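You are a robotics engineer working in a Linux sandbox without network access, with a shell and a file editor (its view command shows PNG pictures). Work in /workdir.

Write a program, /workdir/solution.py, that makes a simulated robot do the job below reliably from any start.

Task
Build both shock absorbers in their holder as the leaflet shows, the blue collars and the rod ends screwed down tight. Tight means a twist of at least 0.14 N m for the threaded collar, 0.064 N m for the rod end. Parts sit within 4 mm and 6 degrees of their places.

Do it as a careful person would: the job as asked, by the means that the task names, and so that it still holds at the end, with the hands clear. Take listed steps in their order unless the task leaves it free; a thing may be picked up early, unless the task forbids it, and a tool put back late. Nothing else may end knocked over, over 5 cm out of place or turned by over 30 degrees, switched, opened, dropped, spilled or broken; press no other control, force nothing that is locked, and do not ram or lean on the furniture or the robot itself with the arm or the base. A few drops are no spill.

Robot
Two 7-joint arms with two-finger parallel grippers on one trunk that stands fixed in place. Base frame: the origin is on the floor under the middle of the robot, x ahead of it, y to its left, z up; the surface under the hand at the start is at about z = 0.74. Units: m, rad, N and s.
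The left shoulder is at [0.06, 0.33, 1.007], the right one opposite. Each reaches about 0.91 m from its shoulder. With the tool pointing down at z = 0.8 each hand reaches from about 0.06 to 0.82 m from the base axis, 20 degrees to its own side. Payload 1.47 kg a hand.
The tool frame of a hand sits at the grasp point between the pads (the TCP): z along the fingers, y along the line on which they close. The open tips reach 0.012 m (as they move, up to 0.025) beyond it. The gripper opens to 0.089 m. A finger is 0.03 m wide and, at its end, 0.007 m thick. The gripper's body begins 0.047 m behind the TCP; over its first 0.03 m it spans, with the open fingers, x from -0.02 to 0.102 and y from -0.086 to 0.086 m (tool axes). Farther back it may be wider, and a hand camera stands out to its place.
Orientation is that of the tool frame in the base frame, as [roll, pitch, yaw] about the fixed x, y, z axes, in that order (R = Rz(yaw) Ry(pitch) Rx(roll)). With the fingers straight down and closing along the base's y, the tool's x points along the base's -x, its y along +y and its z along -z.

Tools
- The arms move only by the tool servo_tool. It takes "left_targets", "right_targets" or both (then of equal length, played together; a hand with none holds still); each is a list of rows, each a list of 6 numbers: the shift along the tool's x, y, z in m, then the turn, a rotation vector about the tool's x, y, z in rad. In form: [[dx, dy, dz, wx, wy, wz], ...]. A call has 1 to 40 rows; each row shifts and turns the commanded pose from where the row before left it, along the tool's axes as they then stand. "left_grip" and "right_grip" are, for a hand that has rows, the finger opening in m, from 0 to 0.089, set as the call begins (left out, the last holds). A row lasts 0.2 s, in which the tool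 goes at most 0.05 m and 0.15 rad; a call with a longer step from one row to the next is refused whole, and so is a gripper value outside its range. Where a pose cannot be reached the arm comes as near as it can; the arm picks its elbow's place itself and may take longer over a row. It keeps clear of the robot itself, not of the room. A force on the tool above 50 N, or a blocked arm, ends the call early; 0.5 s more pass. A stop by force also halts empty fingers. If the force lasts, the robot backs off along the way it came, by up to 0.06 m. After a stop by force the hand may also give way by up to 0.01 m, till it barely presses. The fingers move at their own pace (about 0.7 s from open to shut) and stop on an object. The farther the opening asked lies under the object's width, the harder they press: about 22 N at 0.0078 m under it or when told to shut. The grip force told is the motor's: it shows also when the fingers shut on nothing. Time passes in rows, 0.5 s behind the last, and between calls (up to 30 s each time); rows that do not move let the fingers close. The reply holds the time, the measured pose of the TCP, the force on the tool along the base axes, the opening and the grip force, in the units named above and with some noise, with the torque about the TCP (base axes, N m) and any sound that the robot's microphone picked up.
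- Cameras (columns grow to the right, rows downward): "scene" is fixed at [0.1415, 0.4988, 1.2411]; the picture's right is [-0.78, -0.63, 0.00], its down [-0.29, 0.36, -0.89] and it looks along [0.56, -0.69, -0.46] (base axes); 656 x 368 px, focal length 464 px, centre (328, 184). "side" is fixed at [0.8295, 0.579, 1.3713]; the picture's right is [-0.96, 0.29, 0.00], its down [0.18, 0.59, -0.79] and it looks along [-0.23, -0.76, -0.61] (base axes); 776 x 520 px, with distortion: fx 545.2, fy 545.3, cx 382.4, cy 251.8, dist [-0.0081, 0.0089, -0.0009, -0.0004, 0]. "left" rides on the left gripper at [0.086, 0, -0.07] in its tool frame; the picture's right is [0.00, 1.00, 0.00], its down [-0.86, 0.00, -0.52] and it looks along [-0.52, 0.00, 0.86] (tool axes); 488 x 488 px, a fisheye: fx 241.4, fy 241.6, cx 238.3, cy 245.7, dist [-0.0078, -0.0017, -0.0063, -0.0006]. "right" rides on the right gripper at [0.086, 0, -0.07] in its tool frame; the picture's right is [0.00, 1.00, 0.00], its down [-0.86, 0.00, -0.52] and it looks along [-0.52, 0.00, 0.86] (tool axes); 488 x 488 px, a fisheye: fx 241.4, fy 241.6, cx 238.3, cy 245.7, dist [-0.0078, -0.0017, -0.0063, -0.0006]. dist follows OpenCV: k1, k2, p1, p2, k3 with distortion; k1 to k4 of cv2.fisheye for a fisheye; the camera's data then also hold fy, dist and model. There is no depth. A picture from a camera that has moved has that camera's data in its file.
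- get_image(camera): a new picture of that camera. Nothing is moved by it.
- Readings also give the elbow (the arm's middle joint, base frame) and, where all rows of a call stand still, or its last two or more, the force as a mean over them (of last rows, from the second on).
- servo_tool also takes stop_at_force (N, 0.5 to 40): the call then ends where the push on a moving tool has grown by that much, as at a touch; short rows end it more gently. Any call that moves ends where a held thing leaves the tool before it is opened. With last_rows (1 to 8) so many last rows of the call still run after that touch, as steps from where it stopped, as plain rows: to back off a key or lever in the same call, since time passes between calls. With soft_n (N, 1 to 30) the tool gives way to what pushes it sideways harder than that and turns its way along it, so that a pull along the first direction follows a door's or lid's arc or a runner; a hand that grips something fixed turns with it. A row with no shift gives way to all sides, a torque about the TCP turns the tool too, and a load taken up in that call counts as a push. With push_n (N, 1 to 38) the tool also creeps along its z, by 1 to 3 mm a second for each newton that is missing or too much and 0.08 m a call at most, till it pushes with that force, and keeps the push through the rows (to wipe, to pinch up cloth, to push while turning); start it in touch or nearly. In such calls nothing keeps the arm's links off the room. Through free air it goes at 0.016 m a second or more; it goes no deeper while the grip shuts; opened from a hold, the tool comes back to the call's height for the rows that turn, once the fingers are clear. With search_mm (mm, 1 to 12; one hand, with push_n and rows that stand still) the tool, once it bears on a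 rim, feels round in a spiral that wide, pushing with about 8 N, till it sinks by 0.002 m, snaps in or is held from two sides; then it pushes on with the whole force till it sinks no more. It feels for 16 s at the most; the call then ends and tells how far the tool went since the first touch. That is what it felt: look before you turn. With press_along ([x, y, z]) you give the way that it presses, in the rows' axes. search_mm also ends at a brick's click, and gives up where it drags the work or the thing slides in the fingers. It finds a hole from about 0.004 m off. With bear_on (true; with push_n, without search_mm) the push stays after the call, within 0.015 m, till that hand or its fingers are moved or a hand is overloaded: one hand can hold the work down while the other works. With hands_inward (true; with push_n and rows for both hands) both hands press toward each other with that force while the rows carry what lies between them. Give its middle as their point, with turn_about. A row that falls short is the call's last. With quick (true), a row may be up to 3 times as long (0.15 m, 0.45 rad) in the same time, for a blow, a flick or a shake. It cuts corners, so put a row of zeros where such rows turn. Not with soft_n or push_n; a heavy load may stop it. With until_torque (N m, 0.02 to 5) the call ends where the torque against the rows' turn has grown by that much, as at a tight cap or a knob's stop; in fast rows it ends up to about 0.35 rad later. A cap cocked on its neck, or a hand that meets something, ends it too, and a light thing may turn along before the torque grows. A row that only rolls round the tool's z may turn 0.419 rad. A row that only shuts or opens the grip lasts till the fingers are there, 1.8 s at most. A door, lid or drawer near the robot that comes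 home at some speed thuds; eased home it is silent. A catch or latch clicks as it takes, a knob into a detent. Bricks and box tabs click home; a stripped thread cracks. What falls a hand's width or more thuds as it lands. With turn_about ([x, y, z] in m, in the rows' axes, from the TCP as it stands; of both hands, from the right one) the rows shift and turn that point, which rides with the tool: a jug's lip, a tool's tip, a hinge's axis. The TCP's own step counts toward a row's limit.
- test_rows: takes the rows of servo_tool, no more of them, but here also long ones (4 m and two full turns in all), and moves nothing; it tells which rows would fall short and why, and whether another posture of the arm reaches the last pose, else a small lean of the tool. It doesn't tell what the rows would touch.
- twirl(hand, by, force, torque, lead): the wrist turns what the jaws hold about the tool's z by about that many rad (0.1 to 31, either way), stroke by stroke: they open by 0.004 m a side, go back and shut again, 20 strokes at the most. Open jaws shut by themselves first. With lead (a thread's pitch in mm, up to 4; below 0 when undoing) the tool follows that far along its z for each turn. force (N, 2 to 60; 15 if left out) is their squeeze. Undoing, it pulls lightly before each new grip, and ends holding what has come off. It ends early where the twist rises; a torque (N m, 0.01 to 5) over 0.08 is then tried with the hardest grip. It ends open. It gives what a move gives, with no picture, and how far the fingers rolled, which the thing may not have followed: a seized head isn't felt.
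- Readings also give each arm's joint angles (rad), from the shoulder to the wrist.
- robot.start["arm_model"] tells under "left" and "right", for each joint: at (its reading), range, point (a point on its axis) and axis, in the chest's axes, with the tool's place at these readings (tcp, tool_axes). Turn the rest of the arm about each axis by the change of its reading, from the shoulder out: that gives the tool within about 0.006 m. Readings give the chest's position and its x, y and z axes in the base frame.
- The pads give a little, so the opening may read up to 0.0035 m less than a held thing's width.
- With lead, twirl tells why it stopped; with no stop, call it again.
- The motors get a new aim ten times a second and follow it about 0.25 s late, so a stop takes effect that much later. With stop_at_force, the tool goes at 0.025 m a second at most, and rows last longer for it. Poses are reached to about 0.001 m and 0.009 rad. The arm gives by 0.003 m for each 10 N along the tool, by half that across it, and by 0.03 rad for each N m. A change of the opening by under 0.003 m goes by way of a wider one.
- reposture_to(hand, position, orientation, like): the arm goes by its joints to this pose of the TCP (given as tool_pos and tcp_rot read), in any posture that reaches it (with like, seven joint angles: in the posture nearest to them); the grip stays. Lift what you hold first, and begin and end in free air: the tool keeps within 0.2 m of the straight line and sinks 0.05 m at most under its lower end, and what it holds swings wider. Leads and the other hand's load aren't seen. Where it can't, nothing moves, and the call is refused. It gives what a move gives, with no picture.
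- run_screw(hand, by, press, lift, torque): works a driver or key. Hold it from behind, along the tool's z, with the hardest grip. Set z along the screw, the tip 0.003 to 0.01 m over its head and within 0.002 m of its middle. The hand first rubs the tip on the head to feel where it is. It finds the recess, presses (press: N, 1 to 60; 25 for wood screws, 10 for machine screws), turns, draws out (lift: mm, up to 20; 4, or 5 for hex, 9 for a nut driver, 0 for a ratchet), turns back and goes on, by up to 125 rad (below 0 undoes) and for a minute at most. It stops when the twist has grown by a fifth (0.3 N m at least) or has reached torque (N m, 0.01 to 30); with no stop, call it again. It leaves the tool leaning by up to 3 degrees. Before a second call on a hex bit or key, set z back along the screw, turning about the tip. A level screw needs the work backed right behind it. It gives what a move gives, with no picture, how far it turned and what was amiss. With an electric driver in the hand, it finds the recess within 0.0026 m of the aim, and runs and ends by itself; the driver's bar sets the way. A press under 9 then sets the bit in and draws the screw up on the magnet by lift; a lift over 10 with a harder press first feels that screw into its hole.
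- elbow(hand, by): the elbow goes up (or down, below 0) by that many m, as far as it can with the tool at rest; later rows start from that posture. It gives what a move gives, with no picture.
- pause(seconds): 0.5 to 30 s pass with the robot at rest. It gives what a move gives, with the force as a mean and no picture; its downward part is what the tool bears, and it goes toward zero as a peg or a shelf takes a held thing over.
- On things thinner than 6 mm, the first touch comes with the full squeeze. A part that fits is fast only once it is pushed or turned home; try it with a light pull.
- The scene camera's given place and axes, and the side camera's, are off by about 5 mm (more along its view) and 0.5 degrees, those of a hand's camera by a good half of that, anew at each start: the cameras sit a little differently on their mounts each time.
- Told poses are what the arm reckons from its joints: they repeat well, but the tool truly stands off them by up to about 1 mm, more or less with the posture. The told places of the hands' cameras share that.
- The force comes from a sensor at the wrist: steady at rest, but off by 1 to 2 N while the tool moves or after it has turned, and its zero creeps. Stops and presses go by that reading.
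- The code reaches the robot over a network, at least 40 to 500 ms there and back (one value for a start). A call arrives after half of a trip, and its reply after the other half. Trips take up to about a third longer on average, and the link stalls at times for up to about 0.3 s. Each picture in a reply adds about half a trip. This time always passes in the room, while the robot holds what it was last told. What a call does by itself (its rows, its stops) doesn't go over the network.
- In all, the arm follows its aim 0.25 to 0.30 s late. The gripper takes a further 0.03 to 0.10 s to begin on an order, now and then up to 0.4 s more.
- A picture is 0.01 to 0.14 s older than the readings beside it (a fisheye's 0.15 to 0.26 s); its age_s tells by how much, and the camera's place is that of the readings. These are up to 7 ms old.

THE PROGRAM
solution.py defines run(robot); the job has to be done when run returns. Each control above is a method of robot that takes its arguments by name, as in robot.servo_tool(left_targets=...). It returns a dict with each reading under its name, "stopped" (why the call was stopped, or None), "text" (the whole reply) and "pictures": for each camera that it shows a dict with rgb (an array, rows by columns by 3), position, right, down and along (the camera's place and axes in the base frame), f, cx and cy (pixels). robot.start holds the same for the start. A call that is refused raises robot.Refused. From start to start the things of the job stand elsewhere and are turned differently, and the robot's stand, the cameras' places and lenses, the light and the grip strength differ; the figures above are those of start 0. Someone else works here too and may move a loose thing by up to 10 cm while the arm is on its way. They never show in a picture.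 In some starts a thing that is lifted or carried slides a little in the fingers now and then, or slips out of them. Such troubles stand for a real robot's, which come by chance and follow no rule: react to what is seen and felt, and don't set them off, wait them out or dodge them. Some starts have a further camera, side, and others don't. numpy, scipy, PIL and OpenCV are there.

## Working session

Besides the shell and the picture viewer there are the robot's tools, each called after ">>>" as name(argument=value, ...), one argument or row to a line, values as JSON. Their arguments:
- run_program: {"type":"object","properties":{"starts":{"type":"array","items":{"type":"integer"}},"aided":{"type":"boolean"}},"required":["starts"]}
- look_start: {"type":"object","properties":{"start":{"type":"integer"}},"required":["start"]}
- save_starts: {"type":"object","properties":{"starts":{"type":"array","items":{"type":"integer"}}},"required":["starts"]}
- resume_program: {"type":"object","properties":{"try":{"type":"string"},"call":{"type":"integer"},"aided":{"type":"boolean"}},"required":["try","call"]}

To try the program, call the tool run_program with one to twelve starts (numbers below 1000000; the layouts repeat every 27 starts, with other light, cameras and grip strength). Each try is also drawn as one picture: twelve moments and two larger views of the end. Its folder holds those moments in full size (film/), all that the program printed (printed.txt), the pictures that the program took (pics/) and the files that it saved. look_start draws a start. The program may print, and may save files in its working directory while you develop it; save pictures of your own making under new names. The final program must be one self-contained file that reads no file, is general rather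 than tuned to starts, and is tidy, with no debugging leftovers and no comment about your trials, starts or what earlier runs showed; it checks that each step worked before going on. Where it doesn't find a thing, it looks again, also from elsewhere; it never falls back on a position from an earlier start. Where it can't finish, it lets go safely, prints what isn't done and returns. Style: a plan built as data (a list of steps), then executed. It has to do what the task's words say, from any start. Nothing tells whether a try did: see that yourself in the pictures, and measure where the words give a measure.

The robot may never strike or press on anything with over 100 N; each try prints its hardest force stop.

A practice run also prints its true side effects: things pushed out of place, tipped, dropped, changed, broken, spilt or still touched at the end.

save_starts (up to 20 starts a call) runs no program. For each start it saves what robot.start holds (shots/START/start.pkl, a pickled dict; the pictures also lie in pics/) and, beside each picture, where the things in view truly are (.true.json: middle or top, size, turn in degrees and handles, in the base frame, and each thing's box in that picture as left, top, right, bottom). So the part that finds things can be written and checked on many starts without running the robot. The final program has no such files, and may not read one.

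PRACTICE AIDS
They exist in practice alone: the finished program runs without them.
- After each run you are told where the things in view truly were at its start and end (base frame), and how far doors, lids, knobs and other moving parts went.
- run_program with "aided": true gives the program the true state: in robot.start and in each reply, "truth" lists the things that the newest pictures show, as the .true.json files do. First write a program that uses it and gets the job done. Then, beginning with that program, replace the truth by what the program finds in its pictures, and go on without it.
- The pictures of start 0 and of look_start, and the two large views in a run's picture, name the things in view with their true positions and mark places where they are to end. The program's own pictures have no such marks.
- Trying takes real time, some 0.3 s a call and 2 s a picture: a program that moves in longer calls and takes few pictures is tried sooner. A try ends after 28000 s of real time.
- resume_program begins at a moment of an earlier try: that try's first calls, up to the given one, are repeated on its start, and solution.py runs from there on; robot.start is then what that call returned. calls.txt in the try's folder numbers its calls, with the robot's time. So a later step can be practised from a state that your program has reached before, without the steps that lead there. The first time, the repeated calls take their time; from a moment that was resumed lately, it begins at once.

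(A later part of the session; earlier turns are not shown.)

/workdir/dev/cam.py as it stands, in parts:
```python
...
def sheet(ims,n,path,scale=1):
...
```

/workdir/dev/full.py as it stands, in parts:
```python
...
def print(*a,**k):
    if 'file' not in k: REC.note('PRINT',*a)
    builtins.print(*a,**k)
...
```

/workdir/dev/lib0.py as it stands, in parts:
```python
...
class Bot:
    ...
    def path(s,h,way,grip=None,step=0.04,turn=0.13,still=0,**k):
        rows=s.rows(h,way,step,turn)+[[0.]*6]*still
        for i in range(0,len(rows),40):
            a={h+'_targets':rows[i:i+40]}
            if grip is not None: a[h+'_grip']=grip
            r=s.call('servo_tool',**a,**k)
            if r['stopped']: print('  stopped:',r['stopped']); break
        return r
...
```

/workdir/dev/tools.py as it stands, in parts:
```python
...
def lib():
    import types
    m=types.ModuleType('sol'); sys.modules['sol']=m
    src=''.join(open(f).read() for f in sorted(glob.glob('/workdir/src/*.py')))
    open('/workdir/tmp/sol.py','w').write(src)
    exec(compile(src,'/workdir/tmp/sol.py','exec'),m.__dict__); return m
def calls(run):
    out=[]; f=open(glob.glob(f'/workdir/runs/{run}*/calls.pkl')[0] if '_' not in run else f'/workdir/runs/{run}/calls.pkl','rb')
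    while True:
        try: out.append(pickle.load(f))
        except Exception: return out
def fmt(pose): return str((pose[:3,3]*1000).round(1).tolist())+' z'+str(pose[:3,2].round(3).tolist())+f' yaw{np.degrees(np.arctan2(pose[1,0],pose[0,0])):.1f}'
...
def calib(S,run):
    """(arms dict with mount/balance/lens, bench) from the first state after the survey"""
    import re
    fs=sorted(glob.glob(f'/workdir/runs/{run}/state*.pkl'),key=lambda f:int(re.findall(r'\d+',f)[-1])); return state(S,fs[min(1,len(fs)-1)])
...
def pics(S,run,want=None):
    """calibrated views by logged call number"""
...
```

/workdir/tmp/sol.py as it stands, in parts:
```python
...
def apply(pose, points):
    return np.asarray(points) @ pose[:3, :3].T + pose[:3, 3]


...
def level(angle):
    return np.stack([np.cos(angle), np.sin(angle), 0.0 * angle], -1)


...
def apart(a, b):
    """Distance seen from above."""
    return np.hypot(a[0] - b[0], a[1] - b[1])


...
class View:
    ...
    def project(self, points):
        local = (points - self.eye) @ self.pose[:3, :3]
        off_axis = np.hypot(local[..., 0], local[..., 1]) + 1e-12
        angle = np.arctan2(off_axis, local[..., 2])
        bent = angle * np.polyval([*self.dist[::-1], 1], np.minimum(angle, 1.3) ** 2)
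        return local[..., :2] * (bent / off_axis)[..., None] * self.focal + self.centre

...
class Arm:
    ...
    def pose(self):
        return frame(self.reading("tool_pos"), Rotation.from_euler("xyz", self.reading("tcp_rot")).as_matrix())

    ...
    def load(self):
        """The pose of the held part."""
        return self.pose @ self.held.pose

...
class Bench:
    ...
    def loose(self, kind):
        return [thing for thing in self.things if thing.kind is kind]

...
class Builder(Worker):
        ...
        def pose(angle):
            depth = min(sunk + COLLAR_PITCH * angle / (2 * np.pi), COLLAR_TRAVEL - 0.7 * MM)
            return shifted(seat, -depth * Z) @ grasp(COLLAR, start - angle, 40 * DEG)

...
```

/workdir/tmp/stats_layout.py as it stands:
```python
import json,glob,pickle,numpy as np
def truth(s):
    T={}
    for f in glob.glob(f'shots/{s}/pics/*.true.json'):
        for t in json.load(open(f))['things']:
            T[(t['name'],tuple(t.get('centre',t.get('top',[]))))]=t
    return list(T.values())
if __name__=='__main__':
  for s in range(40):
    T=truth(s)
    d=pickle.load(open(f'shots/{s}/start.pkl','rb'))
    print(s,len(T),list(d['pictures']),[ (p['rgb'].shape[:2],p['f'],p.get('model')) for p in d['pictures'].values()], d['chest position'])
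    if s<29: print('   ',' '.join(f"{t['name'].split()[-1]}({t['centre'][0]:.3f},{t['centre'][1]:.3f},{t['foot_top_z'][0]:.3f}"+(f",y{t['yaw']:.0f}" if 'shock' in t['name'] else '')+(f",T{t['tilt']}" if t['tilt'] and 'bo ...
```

```bash
cd /workdir && cat dev/hook.py dev/common.py; cat dev/mock.py; cat keep/* | wc -l; ls keep runs | tail -40; df -h /workdir | tail -1
```

```text
# ---- development hook
import pickle,sys,time as _time,os
class Rec:
    def __init__(s,robot,start=None):
        s._r=robot; s.Refused=robot.Refused; s.start=start or robot.start; s.n=0; s.f=open('calls.log','w',buffering=1); s.pk=open('calls.pkl','wb'); s.t0=_time.time(); s.last=robot.start
        pickle.dump(('start',{},s.start),s.pk)
    def __getattr__(s,name):
        def call(**k):
            s.n+=1
            try: r=getattr(s._r,name)(**k)
            except s.Refused as e:
                s.n-=1; print("#",name,"REFUSED",e,file=s.f); raise
            pickle.dump((name,k,r),s.pk); s.pk.flush(); s.last=r
            h=k.get('hand') or ('left' if 'left_targets' in k else 'right')
            o={a:(len(b) if a.endswith('targets') else (round(b,4) if isinstance(b,float) else b)) for a,b in k.items() if a not in('like','position','orientation','hand','turn_about','press_along')}
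            o=' '.join(f"{a.replace('left_','').replace('right_','').replace('targets','n')}={b}" for a,b in o.items())
            if 'clock' in r:
                Rm=Rotation.from_euler('xyz',r[h+'_tcp_rot']).as_matrix()
                print(f"{s.n} t{r['clock']} {name[:5]} {h[0]} {o} p{[round(v*1000,1) for v in r[h+'_tool_pos']]} az{np.degrees(np.arctan2(Rm[0,1],-Rm[1,1])):.1f} l{np.degrees(np.arccos(-Rm[2,2])):.1f} F{r[h+'_wrist_force']} T{r[h+'_wrist_torque']} w{r[h+'_gripper_width']*1000:.1f}/{r[h+'_finger_force']}".replace(', ',','),
                      *[f'{a}={b}' for a,b in r.items() if b and not a.startswith(('left','right','chest','text','pictures','truth','clock','stopped in'))],file=s.f)
            else: print(s.n,name,o,file=s.f)
            return r
        return call
    def note(s,*a): print('#',*a,file=s.f)
    def truth(s,*names):
        for t in s.last.get('truth',[]):
            if any(n in t['name'] for n in names): s.note('TRUE',t['name'],t['centre'],t['yaw'],t['tilt'],t['foot_top_z'])
def fmt(pose): return str((pose[:3,3]*1000).round(1).tolist())+' z'+str(pose[:3,2].round(3).tolist())+f' yaw{heading(pose[:3,0])/DEG:.1f}'

def rep(a,g): a.reposture(g,a.chain.posture(g))
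"""kinematic mock: checks planning on saved layouts. ./py dev/mock.py 0 1 2"""
from tools import *
import sys,time; sys.path.insert(0,'tmp')
from stats_layout import truth
S=lib(); globals().update({k:v for k,v in vars(S).items() if not k.startswith('__')})
class Rob:
    class Refused(Exception): pass
    def __init__(s,n):
        s.start=pickle.load(open(f'shots/{n%27}/start.pkl','rb')); s.c={h:Chain(s.start,h) for h in HANDS}; s.q={h:np.array(s.start[h+'_joint angles']) for h in HANDS}
        s.aim={h:s.c[h].forward(s.q[h])[0] for h in HANDS}; s.w={h:0.089 for h in HANDS}; s.t=0; s.rep=0; s.tw=0; s.wall=(1,''); s.start.update(s.rd())
    def rd(s,st=None):
        r={'stopped':st}
        for h in HANDS:
            p=s.c[h].forward(s.q[h])[0]; r.update({h+'_tool_pos':p[:3,3],h+'_tcp_rot':Rotation.from_matrix(p[:3,:3]).as_euler('xyz'),h+'_joint angles':s.q[h],h+'_gripper_width':s.w[h],h+'_wrist_force':[0,0,0],h+'_wrist_torque':[0,0,0.3*s.tw]})
        return r
    def servo_tool(s,**k):
        h='left' if 'left_targets' in k else 'right'; s.t+=0.9; a=B.arms[h=='right']
        s.tw=k.get(h+'_grip')==0 and len(k[h+'_targets'])>2
        if h+'_grip' in k: s.w[h]=max(k[h+'_grip'],s.kind.width)
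        if 'until_torque' in k: return s.rd('torque measured one')
        for r in k[h+'_targets']:
            z=s.aim[h][2,3]; s.aim[h]=s.aim[h]@frame(r[:3],turn(r[3:])); q=s.c[h].follow(s.q[h],s.aim[h],20); s.t+=0.2
            if q is not None: s.q[h]=q; s.gap(h,q)
            if 'stop_at_force' in k and a.held:
                p=(s.aim[h]@a.held.pose)[:3,3]
                if any(apart(p,sh.foot)<0.005 for sh in B.bench.shocks.values()) and (p[2]<TABLE+a.held.kind.seat or s.aim[h][2,3]>z): return s.rd('touch')
        return s.rd('torque' if 'until_torque' in k else None)
    def gap(s,h,q):
        p,pts,ax=s.c[h].forward(q); s.wall=min(s.wall,(round((pts[3]-0.086*ax[3])[1]-0.043-H[n][1]+0.44,3),cur))
    def reposture_to(s,hand,position,orientation,like):
        [s.gap(hand,q) for q in np.linspace(s.q[hand],like,10)]
        s.t+=1.14*np.abs(s.q[hand]-like).max()-3.1; s.q[hand]=np.array(like); s.aim[hand]=s.c[hand].forward(s.q[hand])[0]; s.t+=4; s.rep+=1+100*bool(B.arms[hand=='right'].held); return s.rd()
    def twirl(s,**k): return s.rd('torque asked for')
class V: pass
def look(a): v=V(); v.tool=a.pose; return v
Arm.look=look; S.fit=lambda v,o,g,*a,**k:(1.0,g); Builder.holds_fast=lambda *a:True; Worker.sight=lambda *a:True
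H=pickle.load(open('tmp/holders.pkl','rb'))
LEAF={10:(162,-7,.5),5:(155,-25,-3.5),11:(167,51,1),14:(147,37,2.5),9:(165,-51,1.3),12:(158,-1,3.3),0:(152,-14,3.5),6:(156,-8,0),4:(151,-2,.5),7:(162,14,1),21:(146,-12,1.7)}
_truth=truth; LAY={}
def truth(n): return LAY[n] if n in LAY else _truth(n)
def invent(n):
    g=np.random.default_rng(n); H[n]=[(0.63,-0.06),(0.63,-0.06),(0.63,-0.11),(0.63,-0.16),(0.68,-0.11)][g.integers(5)]; LEAF[n]=x,y,w=(g.uniform(146,168),g.normal(0,30),g.normal(0,2))
    ALL=[(t['name'],np.array(t['centre'][:2])-H[m],t['yaw']) for m in range(27) for t in _truth(m)]; L=LAY[n]=[]
    P=np.array([[0,y_,.03] for y_ in (-.055,0,.055)]+[[.11,s*.262,.01] for s in (1,-1)]+[[x_,.378,0] for x_ in np.arange(.01,.14,.01)]+[[-.05,.41,.017]])
    for k in KINDS:
        for side in (1,-1):
            C=[a for a in ALL if (a[0]=='shock body')==(k is BODY) and a[0]!='shock rest' and (k is not BODY or a[1][1]*side>0)]
            while True:
                _,d,yaw=C[g.integers(len(C))]; d=d+g.normal(0,.008 if k is BODY else .025,2); yaw=yaw+g.normal(0,5)
                Q=np.array([[*(d+level((yaw+90)*DEG)[:2]*s),.016 if s<.02 else .003] for s in np.linspace(-.06,.065,9)] if k is BODY else [[*d,k.width/2]])
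                if (cdist(P[:,:2],Q[:,:2])-P[:,2:]-Q[:,2]).min()>.022 and abs(d[1])<.375 and (Q[:,0].max()<x*MM-.012-k.width/2-w*DEG*d[1] or abs(d[1]-y*MM)>.24+k.width/2) and d[0]+H[n][0]<.875: break
            P=np.vstack([P,Q]); L.append({'name':k.name,'centre':[*(d+H[n]),0],'yaw':yaw})
def survey(s):
    for a in s.arms: a.swing(a.parking)
    h=frame([*H[n],TABLE]); s.bench=Bench(h,h@frame(0.135*X),0.31)
    assert sum(len(s.tour(a)) for a in s.arms[::-1])==14
    x,y,w=LEAF.get(n,(166,0,0)); s.bench=b=Bench(h,h@frame([x*MM,y*MM,0],turn(w*DEG*Z)))
    for k in KINDS:
        for t in truth(n):
            if t['name']==k.name:
                yaw=(t['yaw']+90)*DEG; c=np.array([*t['centre'][:2],TABLE])-(0.048*level(yaw) if k is BODY else 0)
                b.things.append(Thing(k,frame(b.ground(c),turn(yaw*Z))@k.lies[0],k.lies[0]))
    m=((abs(b.x-0.11)<0.015)&(abs(abs(b.y)-0.262)<0.015))|((abs(b.x-0.07)<0.06)&(abs(b.y-0.378)<0.008))|((abs(b.x+0.05)<0.017)&(abs(b.y-0.41)<0.017))
    b.note_clutter({'a':m*1.0}); s.stock_known=True
Worker.survey=survey
om=Worker.move_into_the_open
def mv(s,t): log.append(t.kind.name.split()[-1][:3]+('' if cur=='make room' else '*')); return om(s,t)
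Worker.move_into_the_open=mv
osp=Builder.stroke_poses
def sp(s,sh): r=osp(s,sh); return r
Builder.stroke_poses=sp
import os
MODE=os.environ.get('MODE','')
if 'roll' in MODE:
    osb=Builder.stand_body
    def sb(s,h):
        g=s.arms[HANDS.index(h)]; a=s.other(g); s.fetch(BODY,s.bench.shocks[h],[g]); s.hand_over(g,TUBE_GRASPS[a.hand]); a.held.strayed=True; osb(s,h)
    Builder.stand_body=sb
if 'top' in MODE:
    on=Worker.nearest; done=set()
    def ne(s,k,sh):
        t=on(s,k,sh)
        if k is not BODY and (n,cur) not in done and t.upright:
            done.add((n,cur)); rng=np.random.default_rng(len(done))
            if rng.random()<(1 if k in (SPRING,ROD_END) else 0.3):
                for _ in range(30):
                    yaw=rng.random()*7; p=frame(s.bench.ground(t.middle+level(yaw)*k.height*0.7+rng.normal(0,0.01,3)),turn(yaw*Z))@k.lies[1]; P=s.bench.posts([t]); Q=np.array(posts_of(k.drums,p))
                    if (cdist(P[:,:2],Q[:,:2])-P[:,3:]-Q[:,3]).min()>0 and Q[:,0].max()<H[n][0]+0.15: t.pose,t.lie=p,k.lies[1]; break
        return t
    Worker.nearest=ne
for n in map(int,sys.argv[1:]):
    if n>=100: invent(n)
    r=Rob(n); B=Builder(r); log=[]; t0=time.time(); ok=True
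    for st in make_plan():
        cur=st.title; r.kind=next((k for k in KINDS if k.name.split()[-1] in cur and not(k is SPRING and 'cup' in cur)),BODY)
        op=Worker.pick
        def pk(s,t,*a): r.kind=t.kind; return op(s,t,*a)
        Builder.pick=pk; st.attempts=2
        if 'roll' in MODE and 'collar' in cur: break
        if 'top' in MODE and 'tighten' in cur: continue
        if not carry_out(B,st): ok=False; break
    if not ok:
        for t in B.bench.loose(r.kind):
            for a in B.arms:
                o=[]
                for g in (working_grasps if r.kind is BODY else carrying_grasps)(t):
                    q=a.chain.posture(t.pose@g); hi=a.chain.posture(at_least(t.pose@g,0.2))
                    if q is not None: o.append((*[round(B.bench.room(a,q,jaw_opening(r.kind),p)/MM) for p in (B.bench.posts([t]),B.bench.posts(B.bench.things),B.bench.posts()[:0])],int(hi is not None)))
                print('  ',t.middle.round(3),a.hand,round(heading(t.pose[:3,2])/DEG),sorted(o)[::-1][:4])
    print(n,'ok' if ok else f'FAIL {H[n]} {np.round(LEAF.get(n,0))}',*([f'wall{r.wall}'] if r.wall[0]<0.003 else []),len(log),end='; ' if ok else '\n')
1604
024_start2
024_start20
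024_start23
024_start24
024_start4
024_start5
024_start6
025_start0
025_start1
025_start3
025_start5
026_start10
026_start12
026_start17
026_start19
026_start21
026_start22
026_start7
026_start9
027_start13
027_start14
027_start15
027_start29
027_start30
027_start35
027_start36
027_start38
028_start31
028_start32
028_start33
028_start37
028_start38
029_start43
029_start45
029_start46
029_start47
029_start49
029_start50
029_start51
029_start54
/dev/vda        252G  6.4G   75G   8% /
```

```bash
cd /workdir && for f in $(grep -l "slipped" runs/*/calls.log); do echo "== $f"; n=$(grep -n "slipped" $f | head -1 | cut -d: -f1); grep -n "slipped" $f | wc -l; sed -n "$((n-5)),$((n))p" $f | sed 's/ T\[[^]]*\]//' | cut -c1-200; done
```

```text
== runs/025_start0/calls.log
1
# sight shock body True [614.5, -268.5, 762.0] z[0.997, -0.078, 0.0] yaw0.0 err[-1.7, 0.2, 0.0] true yaw-94.0 tilt90
80 t195.3 servo r n=1 p[625.8,-268.3,807.9] az-4.4 l0.6 F[0.3,-1.1,-0.8] w40.0/0.1
81 t197.9 servo r n=8 stop_at_force=4 p[626.1,-267.5,776.9] az-4.4 l0.5 F[0.2,0.1,0.0] w40.0/0.0
82 t199.4 servo r n=1 grip=0.0 p[626.1,-267.6,776.9] az-4.5 l0.6 F[0.0,-0.1,0.2] w28.1/22.2
83 t201.7 servo r n=24 p[626.1,-269.8,954.0] az-4.6 l1.1 F[-0.7,-0.4,2.2] w0.0/17.8 stopped=stopped in row 7 (right hand): the held thing left the tool; the commanded pose is now the measured one
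# PRINT stand the left body: the shock body has slipped out of the right hand
== runs/026_start12/calls.log
1
566 t1059.3 servo l n=9 stop_at_force=4 p[379.5,-75.6,816.0] az-164.5 l40.0 F[0.0,-0.1,0.5] w43.5/0.1 hardest press of base, trunk or arm so far=54 N stops so far=2, the hardest at 50 N
567 t1060.7 servo l n=1 grip=0.0 p[379.7,-75.6,816.5] az-164.6 l39.9 F[-0.1,-0.2,0.6] w31.9/28.1 hardest press of base, trunk or arm so far=54 N stops so far=2, the hardest at 50 N
568 t1062.2 servo l n=3 p[379.8,-75.4,883.2] az-164.7 l39.9 F[0.4,0.2,-0.2] w31.9/27.9 hardest press of base, trunk or arm so far=54 N stops so far=2, the hardest at 50 N
569 reposture_to REFUSED it found no way there; nothing moved
570 t1066.3 servo l n=40 p[460.7,-51.0,865.4] az-98.7 l14.9 F[0.4,-0.1,0.4] w0.0/22.0 stopped=stopped in row 16 (left hand): the held thing left the tool; the commanded pose is now the measured one ha
# PRINT fit the right coil spring: the coil spring has slipped out of the left hand
== runs/026_start7/calls.log
1
# sight coil spring True [477.0, -122.2, 740.0] z[0.0, 0.0, 1.0] yaw0.0 err[-1.0, 0.8, 0.5] true yaw-53.0 tilt0
630 t1116.2 servo l n=1 p[481.4,-113.7,850.7] az-120.0 l39.9 F[0.4,0.5,0.3] w43.3/0.0
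631 t1118.7 servo l n=9 stop_at_force=4 p[482.2,-114.2,816.6] az-120.0 l39.9 F[-0.1,0.1,0.5] w43.3/0.0
632 t1120.1 servo l n=1 grip=0.0 p[482.0,-114.4,817.1] az-120.0 l39.8 F[0.3,-0.1,-0.1] w31.6/28.0
633 t1121.6 servo l n=3 p[481.9,-113.8,883.0] az-119.8 l39.8 F[0.0,-0.1,0.0] w0.0/20.4
# PRINT fit the right coil spring: the coil spring has slipped out of the left hand
== runs/027_start35/calls.log
1
# sight coil spring True [445.9, -24.8, 740.0] z[0.0, 0.0, 1.0] yaw0.0 err[-0.1, 0.2, 0.5] true yaw57.0 tilt0
350 t682.3 servo l n=1 p[452.9,-19.9,850.9] az-150.0 l40.4 F[0.1,0.0,-0.6] w44.0/0.0 stops so far=1, the hardest at 50 N
351 t684.8 servo l n=9 stop_at_force=4 p[452.9,-20.2,816.4] az-150.0 l40.4 F[0.4,-0.3,0.2] w44.0/0.1 stops so far=1, the hardest at 50 N
352 t686.6 servo l n=1 grip=0.0 p[453.0,-20.2,816.7] az-150.1 l40.3 F[0.4,-0.3,0.5] w31.2/27.8 stops so far=1, the hardest at 50 N
353 t688.2 servo l n=4 p[453.3,-19.3,912.6] az-150.1 l40.2 F[0.3,-0.2,-0.3] w0.0/20.7 stops so far=1, the hardest at 50 N
# PRINT fit the left coil spring: the coil spring has slipped out of the left hand
== runs/028_start37/calls.log
1
# sight shock body True [552.6, 25.7, 762.0] z[0.991, -0.131, 0.0] yaw0.0 err[1.0, -0.0, 0.0] true yaw-98.0 tilt90
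95 t194.1 servo l n=1 p[562.1,24.9,808.7] az-7.3 l0.0 F[-0.2,0.2,0.3] w40.9/0.1
96 t196.4 servo l n=8 stop_at_force=4 p[561.7,24.3,776.6] az-7.3 l0.0 F[-0.2,-0.2,-0.3] w40.9/0.1
97 t197.6 servo l n=1 grip=0.0 p[561.6,24.3,776.8] az-7.3 l0.0 F[-0.1,-0.3,0.0] w27.5/26.1
98 t199.9 servo l n=6 p[562.3,24.0,860.7] az-7.3 l0.0 F[0.1,-0.1,-0.3] w0.0/16.1 stopped=stopped in row 6 (left hand): the held thing left the tool; the commanded pose is now the measured one
# PRINT stand the right body: the shock body has slipped out of the left hand
== runs/029_start49/calls.log
1
# fit 0.77 moved [ 0.  0. -0.] [0. 0. 0.]
# hold preload spacer [628.1, -102.4, 834.9] z[0.002, 0.0, 1.0] yaw75.2 err[0.1, 0.6, 0.9] true yaw-90.0 tilt4
# fit 0.62 moved [-0.2  0.1  0. ] [ 0.   0.  -0.2]
347 t660.7 servo l n=2 p[621.9,-103.6,867.7] az10.6 l40.1 F[-0.4,-0.1,-0.2] w32.8/28.0
348 t663.6 servo l n=14 stop_at_force=3 p[620.3,-103.5,859.6] az10.4 l40.0 F[-6.3,3.5,7.8] w10.8/28.0 stopped=stopped in row 12 (left hand): the force on the tool changed by as much as was asked; the 
# PRINT fit the right preload spacer: the preload spacer has slipped out of the left hand
== runs/029_start50/calls.log
1
70 t149.2 servo r n=1 p[539.5,-239.5,807.4] az13.7 l0.4 F[-0.4,0.2,-0.4] w40.9/0.1
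71 t150.2 servo r n=1 p[538.6,-242.0,809.0] az13.7 l0.3 F[-0.5,0.1,0.3] w40.9/0.0
72 t152.7 servo r n=8 stop_at_force=4 p[539.2,-241.5,777.9] az13.7 l0.3 F[0.0,0.4,0.2] w40.9/0.1
73 t154.1 servo r n=1 grip=0.0 p[539.2,-241.4,778.2] az13.7 l0.4 F[0.0,0.2,0.4] w27.5/28.0
74 t157.0 servo r n=8 p[538.2,-241.8,890.8] az13.7 l0.3 F[0.1,0.1,-0.1] w0.0/17.8 stopped=stopped in row 8 (right hand): the held thing left the tool; the commanded pose is now the measured one
# PRINT stand the right body: the shock body has slipped out of the right hand
== runs/029_start54/calls.log
1
381 t743.5 servo r n=1 grip=0.0 p[711.6,-387.4,770.1] az-75.0 l40.0 F[0.2,-0.2,0.4] w34.1/28.1
382 t745.5 servo r n=5 p[711.7,-387.2,835.9] az-75.0 l40.0 F[0.0,-0.1,0.0] w34.1/27.7
# reposture_to REFUSED it found no way there; nothing moved
383 t748.7 repos r  p[659.6,-289.4,835.8] az-1.3 l1.2 F[0.7,0.4,0.9] w34.1/28.2
384 t751.4 repos r  p[664.4,-204.8,894.8] az59.3 l30.3 F[-1.1,0.1,1.5] w0.0/23.1 stopped=stopped (right hand): the held thing left the tool; the commanded pose is now the measured one stopped (right h
# PRINT fit the right preload spacer: the preload spacer has slipped out of the right hand
```

```bash
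cd /workdir && W=220 ./st 029_start49 "fit the right preload spacer" . | head -24; echo; W=220 ./st 029_start54 "fit the right preload spacer" . | head -16; echo; for r in runs/029* runs/028*; do grep -B1 -E "grip=0.0 p\[[^]]*,7[67][0-9.]*\] az[-0-9.]* l(39|40)" $r/calls.log | grep "grip=0.0" | sed -E 's/.*,(7[0-9.]*)\] az.* w([0-9.]*)\/.*/\1:\2/' | tr '\n' ' '; echo; done
```

```text
334 repos l  p[674.1,23.3,930.1] az-65.0 l40.2 F[0.3,0.5,-0.3] w44.9/0.0
335 l n=9 grip=0.0464 p[675.8,24.5,797.9] az-65.2 l39.8 F[0.5,0.3,0.0] w46.0/0.0
336 PIC left
# fit 1.00 moved [-0.1  1.1  0. ] [0. 0. 0.]
# sight preload spacer True [677.2, 19.4, 740.0] err[-0.8, 0.4, 0.0] true yaw-168.0 tilt0
337 l n=1 p[676.0,26.0,783.2] az-65.1 l39.7 F[0.5,0.1,-0.3] w46.0/0.0
338 l n=1 p[675.0,24.6,783.8] az-64.7 l40.2 F[0.0,0.7,0.3] w46.0/0.1
339 l n=4 saf=4 p[675.6,24.6,771.9] az-64.6 l40.4 F[0.5,-0.2,2.4] w46.0/0.8
340 l n=1 grip=0.0 p[675.8,24.6,772.8] az-64.6 l40.2 F[0.2,0.5,3.6] w33.7/28.0
341 l n=18 p[674.2,25.0,1026.7] az-64.7 l40.1 F[0.0,0.2,-0.9] w32.8/27.9
342 repos l  p[598.2,-109.0,925.6] az10.2 l40.1 F[0.1,-0.1,-0.2] w32.8/27.9
343 PIC left
# fit 0.79 moved [ 1.1  0.1 -0. ] [0. 0. 0.]
# hold preload spacer [604.4, -107.8, 892.8] z[0.002, 0.0, 1.0] yaw74.8 err[-0.6, 0.2, 0.8] true yaw-91.0 tilt4
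# fit 1.00 moved [-1.   0.6  0. ] [0. 0. 0.]
344 l n=3 p[622.3,-104.0,918.2] az10.7 l40.1 F[0.3,-0.5,-0.2] w32.8/27.9
# axis off [-1.   0.6]
345 l n=11 saf=3 p[621.9,-103.6,867.7] az10.6 l40.1 F[-0.3,0.2,-0.2] w32.8/28.0
346 PIC left
# fit 0.77 moved [ 0.  0. -0.] [0. 0. 0.]
# hold preload spacer [628.1, -102.4, 834.9] z[0.002, 0.0, 1.0] yaw75.2 err[0.1, 0.6, 0.9] true yaw-90.0 tilt4
# fit 0.62 moved [-0.2  0.1  0. ] [ 0.   0.  -0.2]
347 l n=2 p[621.9,-103.6,867.7] az10.6 l40.1 F[-0.4,-0.1,-0.2] w32.8/28.0
348 l n=14 saf=3 p[620.3,-103.5,859.6] az10.4 l40.0 F[-6.3,3.5,7.8] w10.8/28.0 STOP row 12

374 repos l  p[379.4,360.5,1020.3] az0.1 l0.4 F[1.0,-0.1,-0.2] w45.6/0.1
375 repos r  p[712.5,-386.7,800.9] az-75.0 l40.0 F[2.0,0.3,0.6] w40.8/0.0
376 r n=1 grip=0.0464 p[711.5,-387.6,796.5] az-74.9 l40.0 F[1.6,0.5,0.2] w46.0/0.0
377 r n=1 p[712.0,-385.7,798.0] az-74.9 l39.9 F[1.4,0.3,0.0] w46.0/0.1
378 PIC right
# fit 0.89 moved [-0.2 -1.3  0. ] [0. 0. 0.]
# sight preload spacer True [713.4, -393.6, 740.0] err[1.4, -0.6, 0.0] true yaw88.0 tilt0
379 r n=1 p[711.5,-387.7,783.4] az-75.1 l40.0 F[1.8,0.6,0.3] w46.0/0.2
380 r n=4 saf=4 p[711.8,-387.4,770.1] az-75.0 l40.0 F[0.1,0.1,0.3] w46.0/0.1
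381 r n=1 grip=0.0 p[711.6,-387.4,770.1] az-75.0 l40.0 F[0.2,-0.2,0.4] w34.1/28.1
382 r n=5 p[711.7,-387.2,835.9] az-75.0 l40.0 F[0.0,-0.1,0.0] w34.1/27.7
383 repos r  p[659.6,-289.4,835.8] az-1.3 l1.2 F[0.7,0.4,0.9] w34.1/28.2
384 repos r  p[664.4,-204.8,894.8] az59.3 l30.3 F[-1.1,0.1,1.5] w0.0/23.1 stopped=stopped: the held thing left the tool
# PRINT fit the right preload spacer: the preload spacer has slipped out of the right hand
385 r n=5 p[663.6,-204.3,939.4] az59.2 l30.1 F[-1.3,0.4,1.3] w0.0/22.1
386 repos r  p[512.0,-329.3,920.7] az70.1 l19.9 F[-0.5,0.0,0.7] w0.0/22.8

775.5:12.8 769.9:34.8 769.5:34.4 770.3:33.2 769.9:33.6 770.7:15.6 770.4:16.0 774.1:34.0 773.6:34.0 
769.4:34.8 769.1:33.6 769.7:33.6 770.4:33.6 770.3:15.6 770.5:16.1 773.8:32.9 774.5:34.1 
769.9:33.9 773.8:18.3 769.5:34.5 769.7:33.9 769.5:34.5 769.0:32.8 768.6:33.6 770.3:15.9 770.4:15.7 774.4:33.9 774.5:33.6 
769.6:34.0 768.9:34.3 769.1:34.0 769.4:33.5 770.6:15.9 770.0:15.7 774.6:33.2 774.1:34.0 
775.7:12.8 770.1:34.8 769.5:34.3 769.9:32.8 772.8:33.7 
770.1:34.7 769.8:34.7 769.7:33.7 770.4:34.0 770.3:15.7 769.7:16.0 774.8:34.0 774.7:33.7 
774.7:12.8 770.0:34.8 769.2:34.0 770.3:32.8 770.2:32.8 770.8:15.6 770.6:15.9 773.5:32.8 774.0:33.5 
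770.8:16.0 772.5:34.1 769.1:34.8 769.6:34.5 769.5:33.5 770.1:34.1 
769.2:34.8 769.3:34.0 770.0:33.3 769.2:33.3 770.9:15.5 770.4:15.5 774.8:32.9 774.6:33.7 
769.3:34.9 775.2:16.9 
769.8:33.7 770.4:34.0 769.7:33.2 768.9:33.2 770.1:16.0 769.9:16.0 772.8:33.7 774.7:33.7 
770.0:34.8 769.0:34.8 770.4:33.6 769.2:33.6 770.7:15.9 770.2:15.7 774.6:33.6 774.8:33.9 
769.6:34.8 770.2:34.8 769.5:33.2 769.9:33.7 771.1:16.0 770.7:15.6 773.7:33.7 774.5:33.7 
```

```bash
cd /workdir && cat tmp/pics.py; G="PRINT|identify" ./lg 029_start54 | head -20; grep -n "PIC\|get_image" runs/029_start54/calls.log | sed -n 35,60p | cut -c1-60 | tr '\n' ';'; ./py - <<'E'
import json
print([t for t in json.load(open('shots/0/pics/'+[f for f in __import__('os').listdir('shots/0/pics') if 'scene' in f and 'true' in f][0])) if 'rest' in str(t)])
E
```

```text
# pics.py cols half run:n[:layer] ...
from tools import *
S=lib(); ims=[]; c=int(sys.argv[2])
for a in sys.argv[3:]:
    run,n,*l=a.split(':'); run=run.replace('_','_start'); v=pics(S,run,[int(n)])[int(n)]
    for im in [v.raw]+[np.dstack([v.layers[...,int(k)]]*3)*255 for k in l]:
        i=np.uint8(im)
        if c: i=cv2.resize(i[max(0,245-c):245+c,240-c:240+c],(280,280),interpolation=cv2.INTER_CUBIC)
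        cv2.putText(i,a,(2,14),0,0.5,(255,255,0)); ims.append(i)
sheet(ims,int(sys.argv[1]),'tmp/a.png')
464:# PRINT fit the right preload spacer: the preload spacer has slipped out of the right hand
479:# identify preload spacer 0.69
480:# identify preload spacer 0.19
481:# identify preload spacer 0.19
537:# PRINT fit the right preload spacer: there is no room to grip the preload spacer
594:# PRINT fit the right preload spacer: there is no room to grip the preload spacer
651:# PRINT fit the right preload spacer: there is no room to grip the preload spacer
708:# PRINT fit the right preload spacer: there is no room to grip the preload spacer
765:# PRINT fit the right preload spacer: there is no room to grip the preload spacer
769:# PRINT Not done: fit the right preload spacer, and the 11 steps after it.
440:368 get_image camera=left;454:378 get_image camera=right;467:387 get_image camera=right;469:389 get_image camera=right;471:391 get_image camera=right;473:393 get_image camera=right;476:396 get_image camera=right;478:398 get_image camera=right;484:401 get_image camera=right;498:413 get_image camera=right;512:425 get_image camera=right;526:437 get_image camera=right;541:449 get_image camera=right;555:461 get_image camera=right;569:473 get_image camera=right;583:485 get_image camera=right;598:497 get_image camera=right;612:509 get_image camera=right;626:521 get_image camera=right;640:533 get_image camera=right;655:545 get_image camera=right;669:557 get_image camera=right;683:569 get_image camera=right;697:581 get_image camera=right;712:593 get_image camera=right;726:605 get_image camera=right;[]
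```

```bash
cd /workdir && ./py tmp/pics.py 3 0 029_54:387 029_54:389 029_54:396 && ./py - <<'E'
import json,glob
for f in glob.glob('shots/0/**/*.true.json',recursive=True)[:4]:
    d=json.load(open(f)); d=d if isinstance(d,list) else d.get('things',d)
    print([t for t in d if 'rest' in str(t)][:1])
E
```

```text
[{'name': 'shock rest', 'centre': [0.669, -0.273, 0.752], 'size': [0.038, 0.064, 0.024], 'yaw': -94.0, 'tilt': 0, 'foot_top_z': [0.74, 0.764], 'box': [319, 229, 354, 244]}]
[{'name': 'shock rest', 'centre': [0.669, -0.273, 0.752], 'size': [0.038, 0.064, 0.024], 'yaw': -94.0, 'tilt': 0, 'foot_top_z': [0.74, 0.764], 'box': [344, 180, 375, 198]}]
[{'name': 'shock rest', 'centre': [0.669, -0.273, 0.752], 'size': [0.038, 0.064, 0.024], 'yaw': -94.0, 'tilt': 0, 'foot_top_z': [0.74, 0.764], 'box': [267, 255, 292, 287]}]
[{'name': 'shock rest', 'centre': [0.669, -0.273, 0.752], 'size': [0.038, 0.064, 0.024], 'yaw': -94.0, 'tilt': 0, 'foot_top_z': [0.74, 0.764], 'box': [101, 249, 123, 276]}]
```

View /workdir/tmp/a.png

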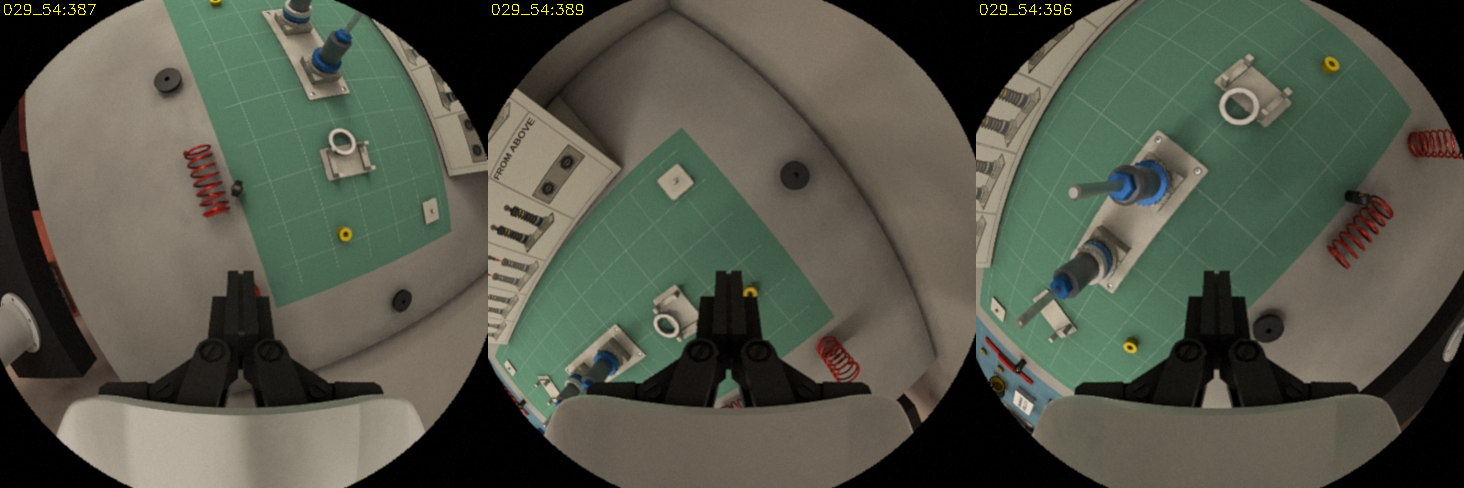

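```bash
cd /workdir
cat > tmp/e.py <<'E'
from tools import *
import sys; sys.path.insert(0,'tmp')
from stats_layout import truth
S=lib()
D=[]
for n in range(27):
    T=truth(n)
    for r in T:
        if r['name']=='shock rest':
            b=min((t for t in T if t['name']=='shock body'),key=lambda t:S.apart(t['centre'],r['centre']))
            a=S.level((r['yaw']+90)*S.DEG); D.append((np.array(r['centre'])-b['centre'])@a*1000+67)
print(np.mean(D),np.std(D))
V=pics(S,'029_start54',[387,389,391,393,396,398]); st=calib(S,'029_start54'); body=min(st['bench'].loose(S.BODY),key=lambda t:t.pose[1,3])
print(fmt(body.pose),body.pose[:3,0])
ims=[]
for n,v in V.items():
    P=[[x,y,z] for x in (2,) for y in (-17.5,-12.5,12.5,17.5) for z in (28,34,72,78)]+[[-19,y,z] for y in (-19,19) for z in (21,85)]
    uv=v.project(S.apply(body.pose,np.array(P)*1e-3)); c=uv.mean(0); k=4
    M=np.array([[k,0,160-k*c[0]],[0,k,160-k*c[1]]]); im=cv2.warpAffine(np.uint8(v.raw),M,(320,320),flags=cv2.INTER_CUBIC)
    for a in uv: cv2.circle(im,np.int32((M@[*a,1]).round()),2,(255,0,255),-1)
    ims.append(im)
sheet(ims,3,'tmp/a.png')
E
./py tmp/e.py
```

```text
53.00029980235757 0.3552967748790035
[618.1, -268.3, 762.0] z[0.997, -0.078, 0.0] yaw0.0 [0. 0. 1.]
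```

View /workdir/tmp/a.png

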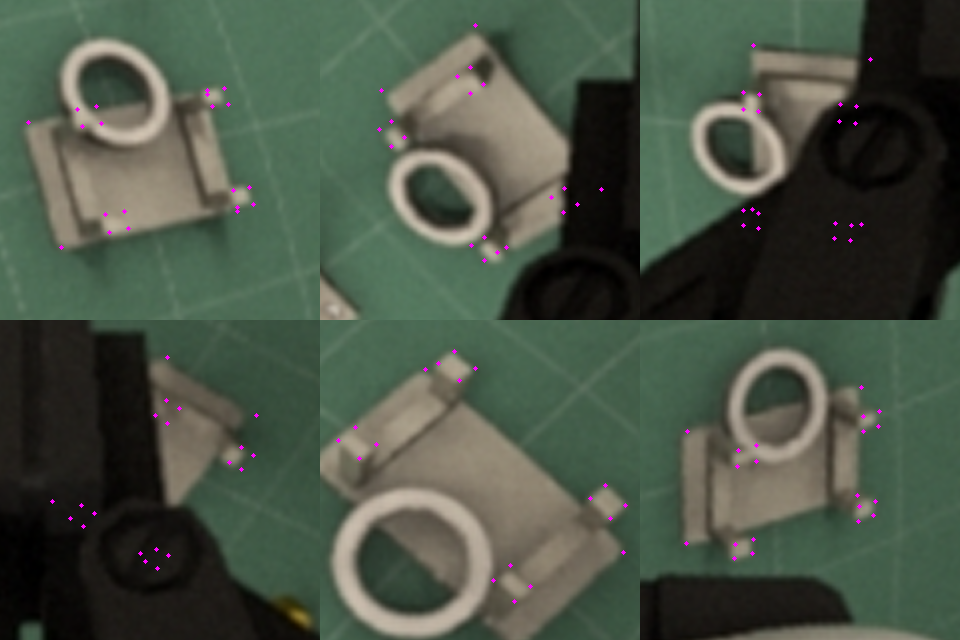

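```bash
cd /workdir && cat > tmp/e.py <<'E'
from tools import *
import os
for d in sorted(glob.glob('runs/02[6789]*')):
    run=os.path.basename(d); C=calls(run); prev=None; tot=0
    for i,(n,k,r) in enumerate(C):
        h='left' if 'left_targets' in k else 'right'
        if abs(k.get(h+'_grip',0)-0.0325)<1e-4: tot+=1
        s=r.get('stopped') or ''
        if s and not any(w in s for w in('as much as','torque','left the tool','twist')):
            print(run,i,n,k.get(h+'_grip'),s[:110],'| w',prev[h+'_gripper_width'],r[h+'_gripper_width'],'F',r[h+'_wrist_force'],'d',((np.array(r[h+'_tool_pos'])-prev[h+'_tool_pos'])*1000).round(1),'dt',round(r['clock']-prev['clock'],1),r.get('stops so far'))
        if 'clock' in r: prev=r
E
./py tmp/e.py | cut -c1-290 | tail -22
```

```text
027_start15 640 reposture_to None stopped (left hand): the force on the tool passed its limit at 73 N (the readings are from after the stop); th | w 0.0128 0.0128 F [0.3, -0.5, 0.2] d [ 0.7 -0.5  0.2] dt 2.4 3, the hardest at 76 N
027_start15 642 reposture_to None stopped (left hand): the force on the tool passed its limit at 55 N (the readings are from after the stop); th | w 0.0128 0.0128 F [0.0, 0.1, 0.5] d [-0.2 -0.1  0. ] dt 1.5 4, the hardest at 76 N
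027_start15 644 reposture_to None stopped (left hand): the force on the tool passed its limit at 52 N (the readings are from after the stop); th | w 0.0128 0.0128 F [0.2, 0.1, 0.5] d [-0.1 -0.1  0. ] dt 1.5 5, the hardest at 76 N
027_start15 646 reposture_to None stopped (left hand): the force on the tool passed its limit at 50 N (the readings are from after the stop); th | w 0.0128 0.0128 F [0.2, -0.2, -0.1] d [-0.1  0.   0. ] dt 1.4 6, the hardest at 76 N
027_start15 648 reposture_to None stopped (left hand): the force on the tool passed its limit at 62 N (the readings are from after the stop); th | w 0.0128 0.0128 F [-0.1, 0.0, 0.5] d [-0.2 -0.1 -0.1] dt 1.5 7, the hardest at 76 N
027_start29 514 servo_tool None stopped in row 4 (right hand): the force on the tool passed its limit at 86 N (the readings are from after the | w 0.013 0.0122 F [-0.8, -0.5, 1.4] d [  8.4   4.9 -12.4] dt 1.4 1, the hardest at 86 N
027_start30 538 servo_tool None stopped in row 4 (left hand): the force on the tool passed its limit at 73 N (the readings are from after the  | w 0.0128 0.0125 F [-0.6, -0.2, 1.0] d [  9.3  -4.7 -13. ] dt 1.3 1, the hardest at 73 N
027_start35 173 servo_tool 0.0325 stopped in row 1 (right hand): the force on the tool passed its limit at 50 N (the readings are from after the | w 0.0407 0.0348 F [1.3, 0.7, -1.2] d [ 1.6 -0.8  0.1] dt 0.9 1, the hardest at 50 N
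027_start35 534 servo_tool None stopped in row 3 (right hand): the force on the tool passed its limit at 50 N (the readings are from after the | w 0.0123 0.0123 F [-0.4, 0.0, 0.4] d [  3.7   2.2 -11.4] dt 1.2 2, the hardest at 50 N
027_start35 538 servo_tool 0.031000000000000003 stopped in row 4 (right hand): the force on the tool passed its limit at 59 N (the readings are from after the | w 0.0123 0.0332 F [-1.4, 0.1, 4.5] d [ 20.5  -0.2 -14.6] dt 1.6 3, the hardest at 59 N
027_start36 190 servo_tool 0.0325 stopped in row 1 (right hand): the force on the tool passed its limit at 50 N (the readings are from after the | w 0.0409 0.0348 F [-0.6, 0.6, 0.7] d [ 0.6 -1.5 -0.3] dt 1.2 1, the hardest at 50 N
027_start36 533 servo_tool None stopped in row 3 (left hand): the force on the tool passed its limit at 50 N (the readings are from after the  | w 0.0127 0.0123 F [-0.7, 0.1, 0.4] d [  3.3  -5.5 -12.2] dt 1.5 2, the hardest at 50 N
027_start36 572 reposture_to None stopped (left hand): the force on the tool passed its limit at 50 N (the readings are from after the stop); th | w 0.0127 0.0127 F [0.4, 1.5, -2.4] d [0.1 0.1 0. ] dt 3.0 3, the hardest at 50 N
027_start36 574 reposture_to None stopped (left hand): the force on the tool passed its limit at 50 N (the readings are from after the stop); th | w 0.0127 0.0127 F [0.2, 1.3, -2.4] d [-0.1 -0.2  0. ] dt 1.9 4, the hardest at 50 N
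027_start36 576 reposture_to None stopped (left hand): the force on the tool passed its limit at 55 N (the readings are from after the stop); th | w 0.0127 0.0127 F [0.1, 1.5, -2.4] d [-0.1 -0.2  0.1] dt 2.0 5, the hardest at 55 N
027_start36 578 reposture_to None stopped (left hand): the force on the tool passed its limit at 50 N (the readings are from after the stop); th | w 0.0127 0.0127 F [0.5, 1.9, -2.5] d [ 0.  -0.2  0.1] dt 1.6 6, the hardest at 55 N
027_start36 580 reposture_to None stopped (left hand): the force on the tool passed its limit at 50 N (the readings are from after the stop); th | w 0.0127 0.0127 F [0.4, 1.5, -2.5] d [-0.1 -0.1 -0.1] dt 1.6 7, the hardest at 55 N
028_start37 234 servo_tool 0.0325 stopped in row 1 (right hand): the force on the tool passed its limit at 50 N (the readings are from after the | w 0.0412 0.0345 F [1.0, -0.2, 2.5] d [ 1.7 -0.3  1.2] dt 1.1 1, the hardest at 50 N
029_start43 228 servo_tool 0.0325 stopped in row 1 (right hand): the force on the tool passed its limit at 50 N (the readings are from after the | w 0.0408 0.034 F [0.5, -0.5, 0.0] d [ 1.1 -1.3  0.7] dt 1.0 1, the hardest at 50 N
029_start45 3 reposture_to None stopped (right hand): the arm was blocked; the commanded pose is now the measured one | w 0.0888 0.0888 F [0.8, -0.4, -0.7] d [ -6.4 -73.5   0.7] dt 3.0 1
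029_start45 256 servo_tool 0.0325 stopped in row 1 (right hand): the force on the tool passed its limit at 50 N (the readings are from after the | w 0.0408 0.0341 F [-0.6, 0.9, 1.2] d [ 0.5 -0.8  0.9] dt 0.9 2, the hardest at 50 N
029_start46 198 servo_tool 0.0325 stopped in row 1 (right hand): the force on the tool passed its limit at 50 N (the readings are from after the | w 0.0403 0.0336 F [0.7, 1.6, 0.9] d [ 1.2 -0.4  1.4] dt 0.9 1, the hardest at 50 N
```

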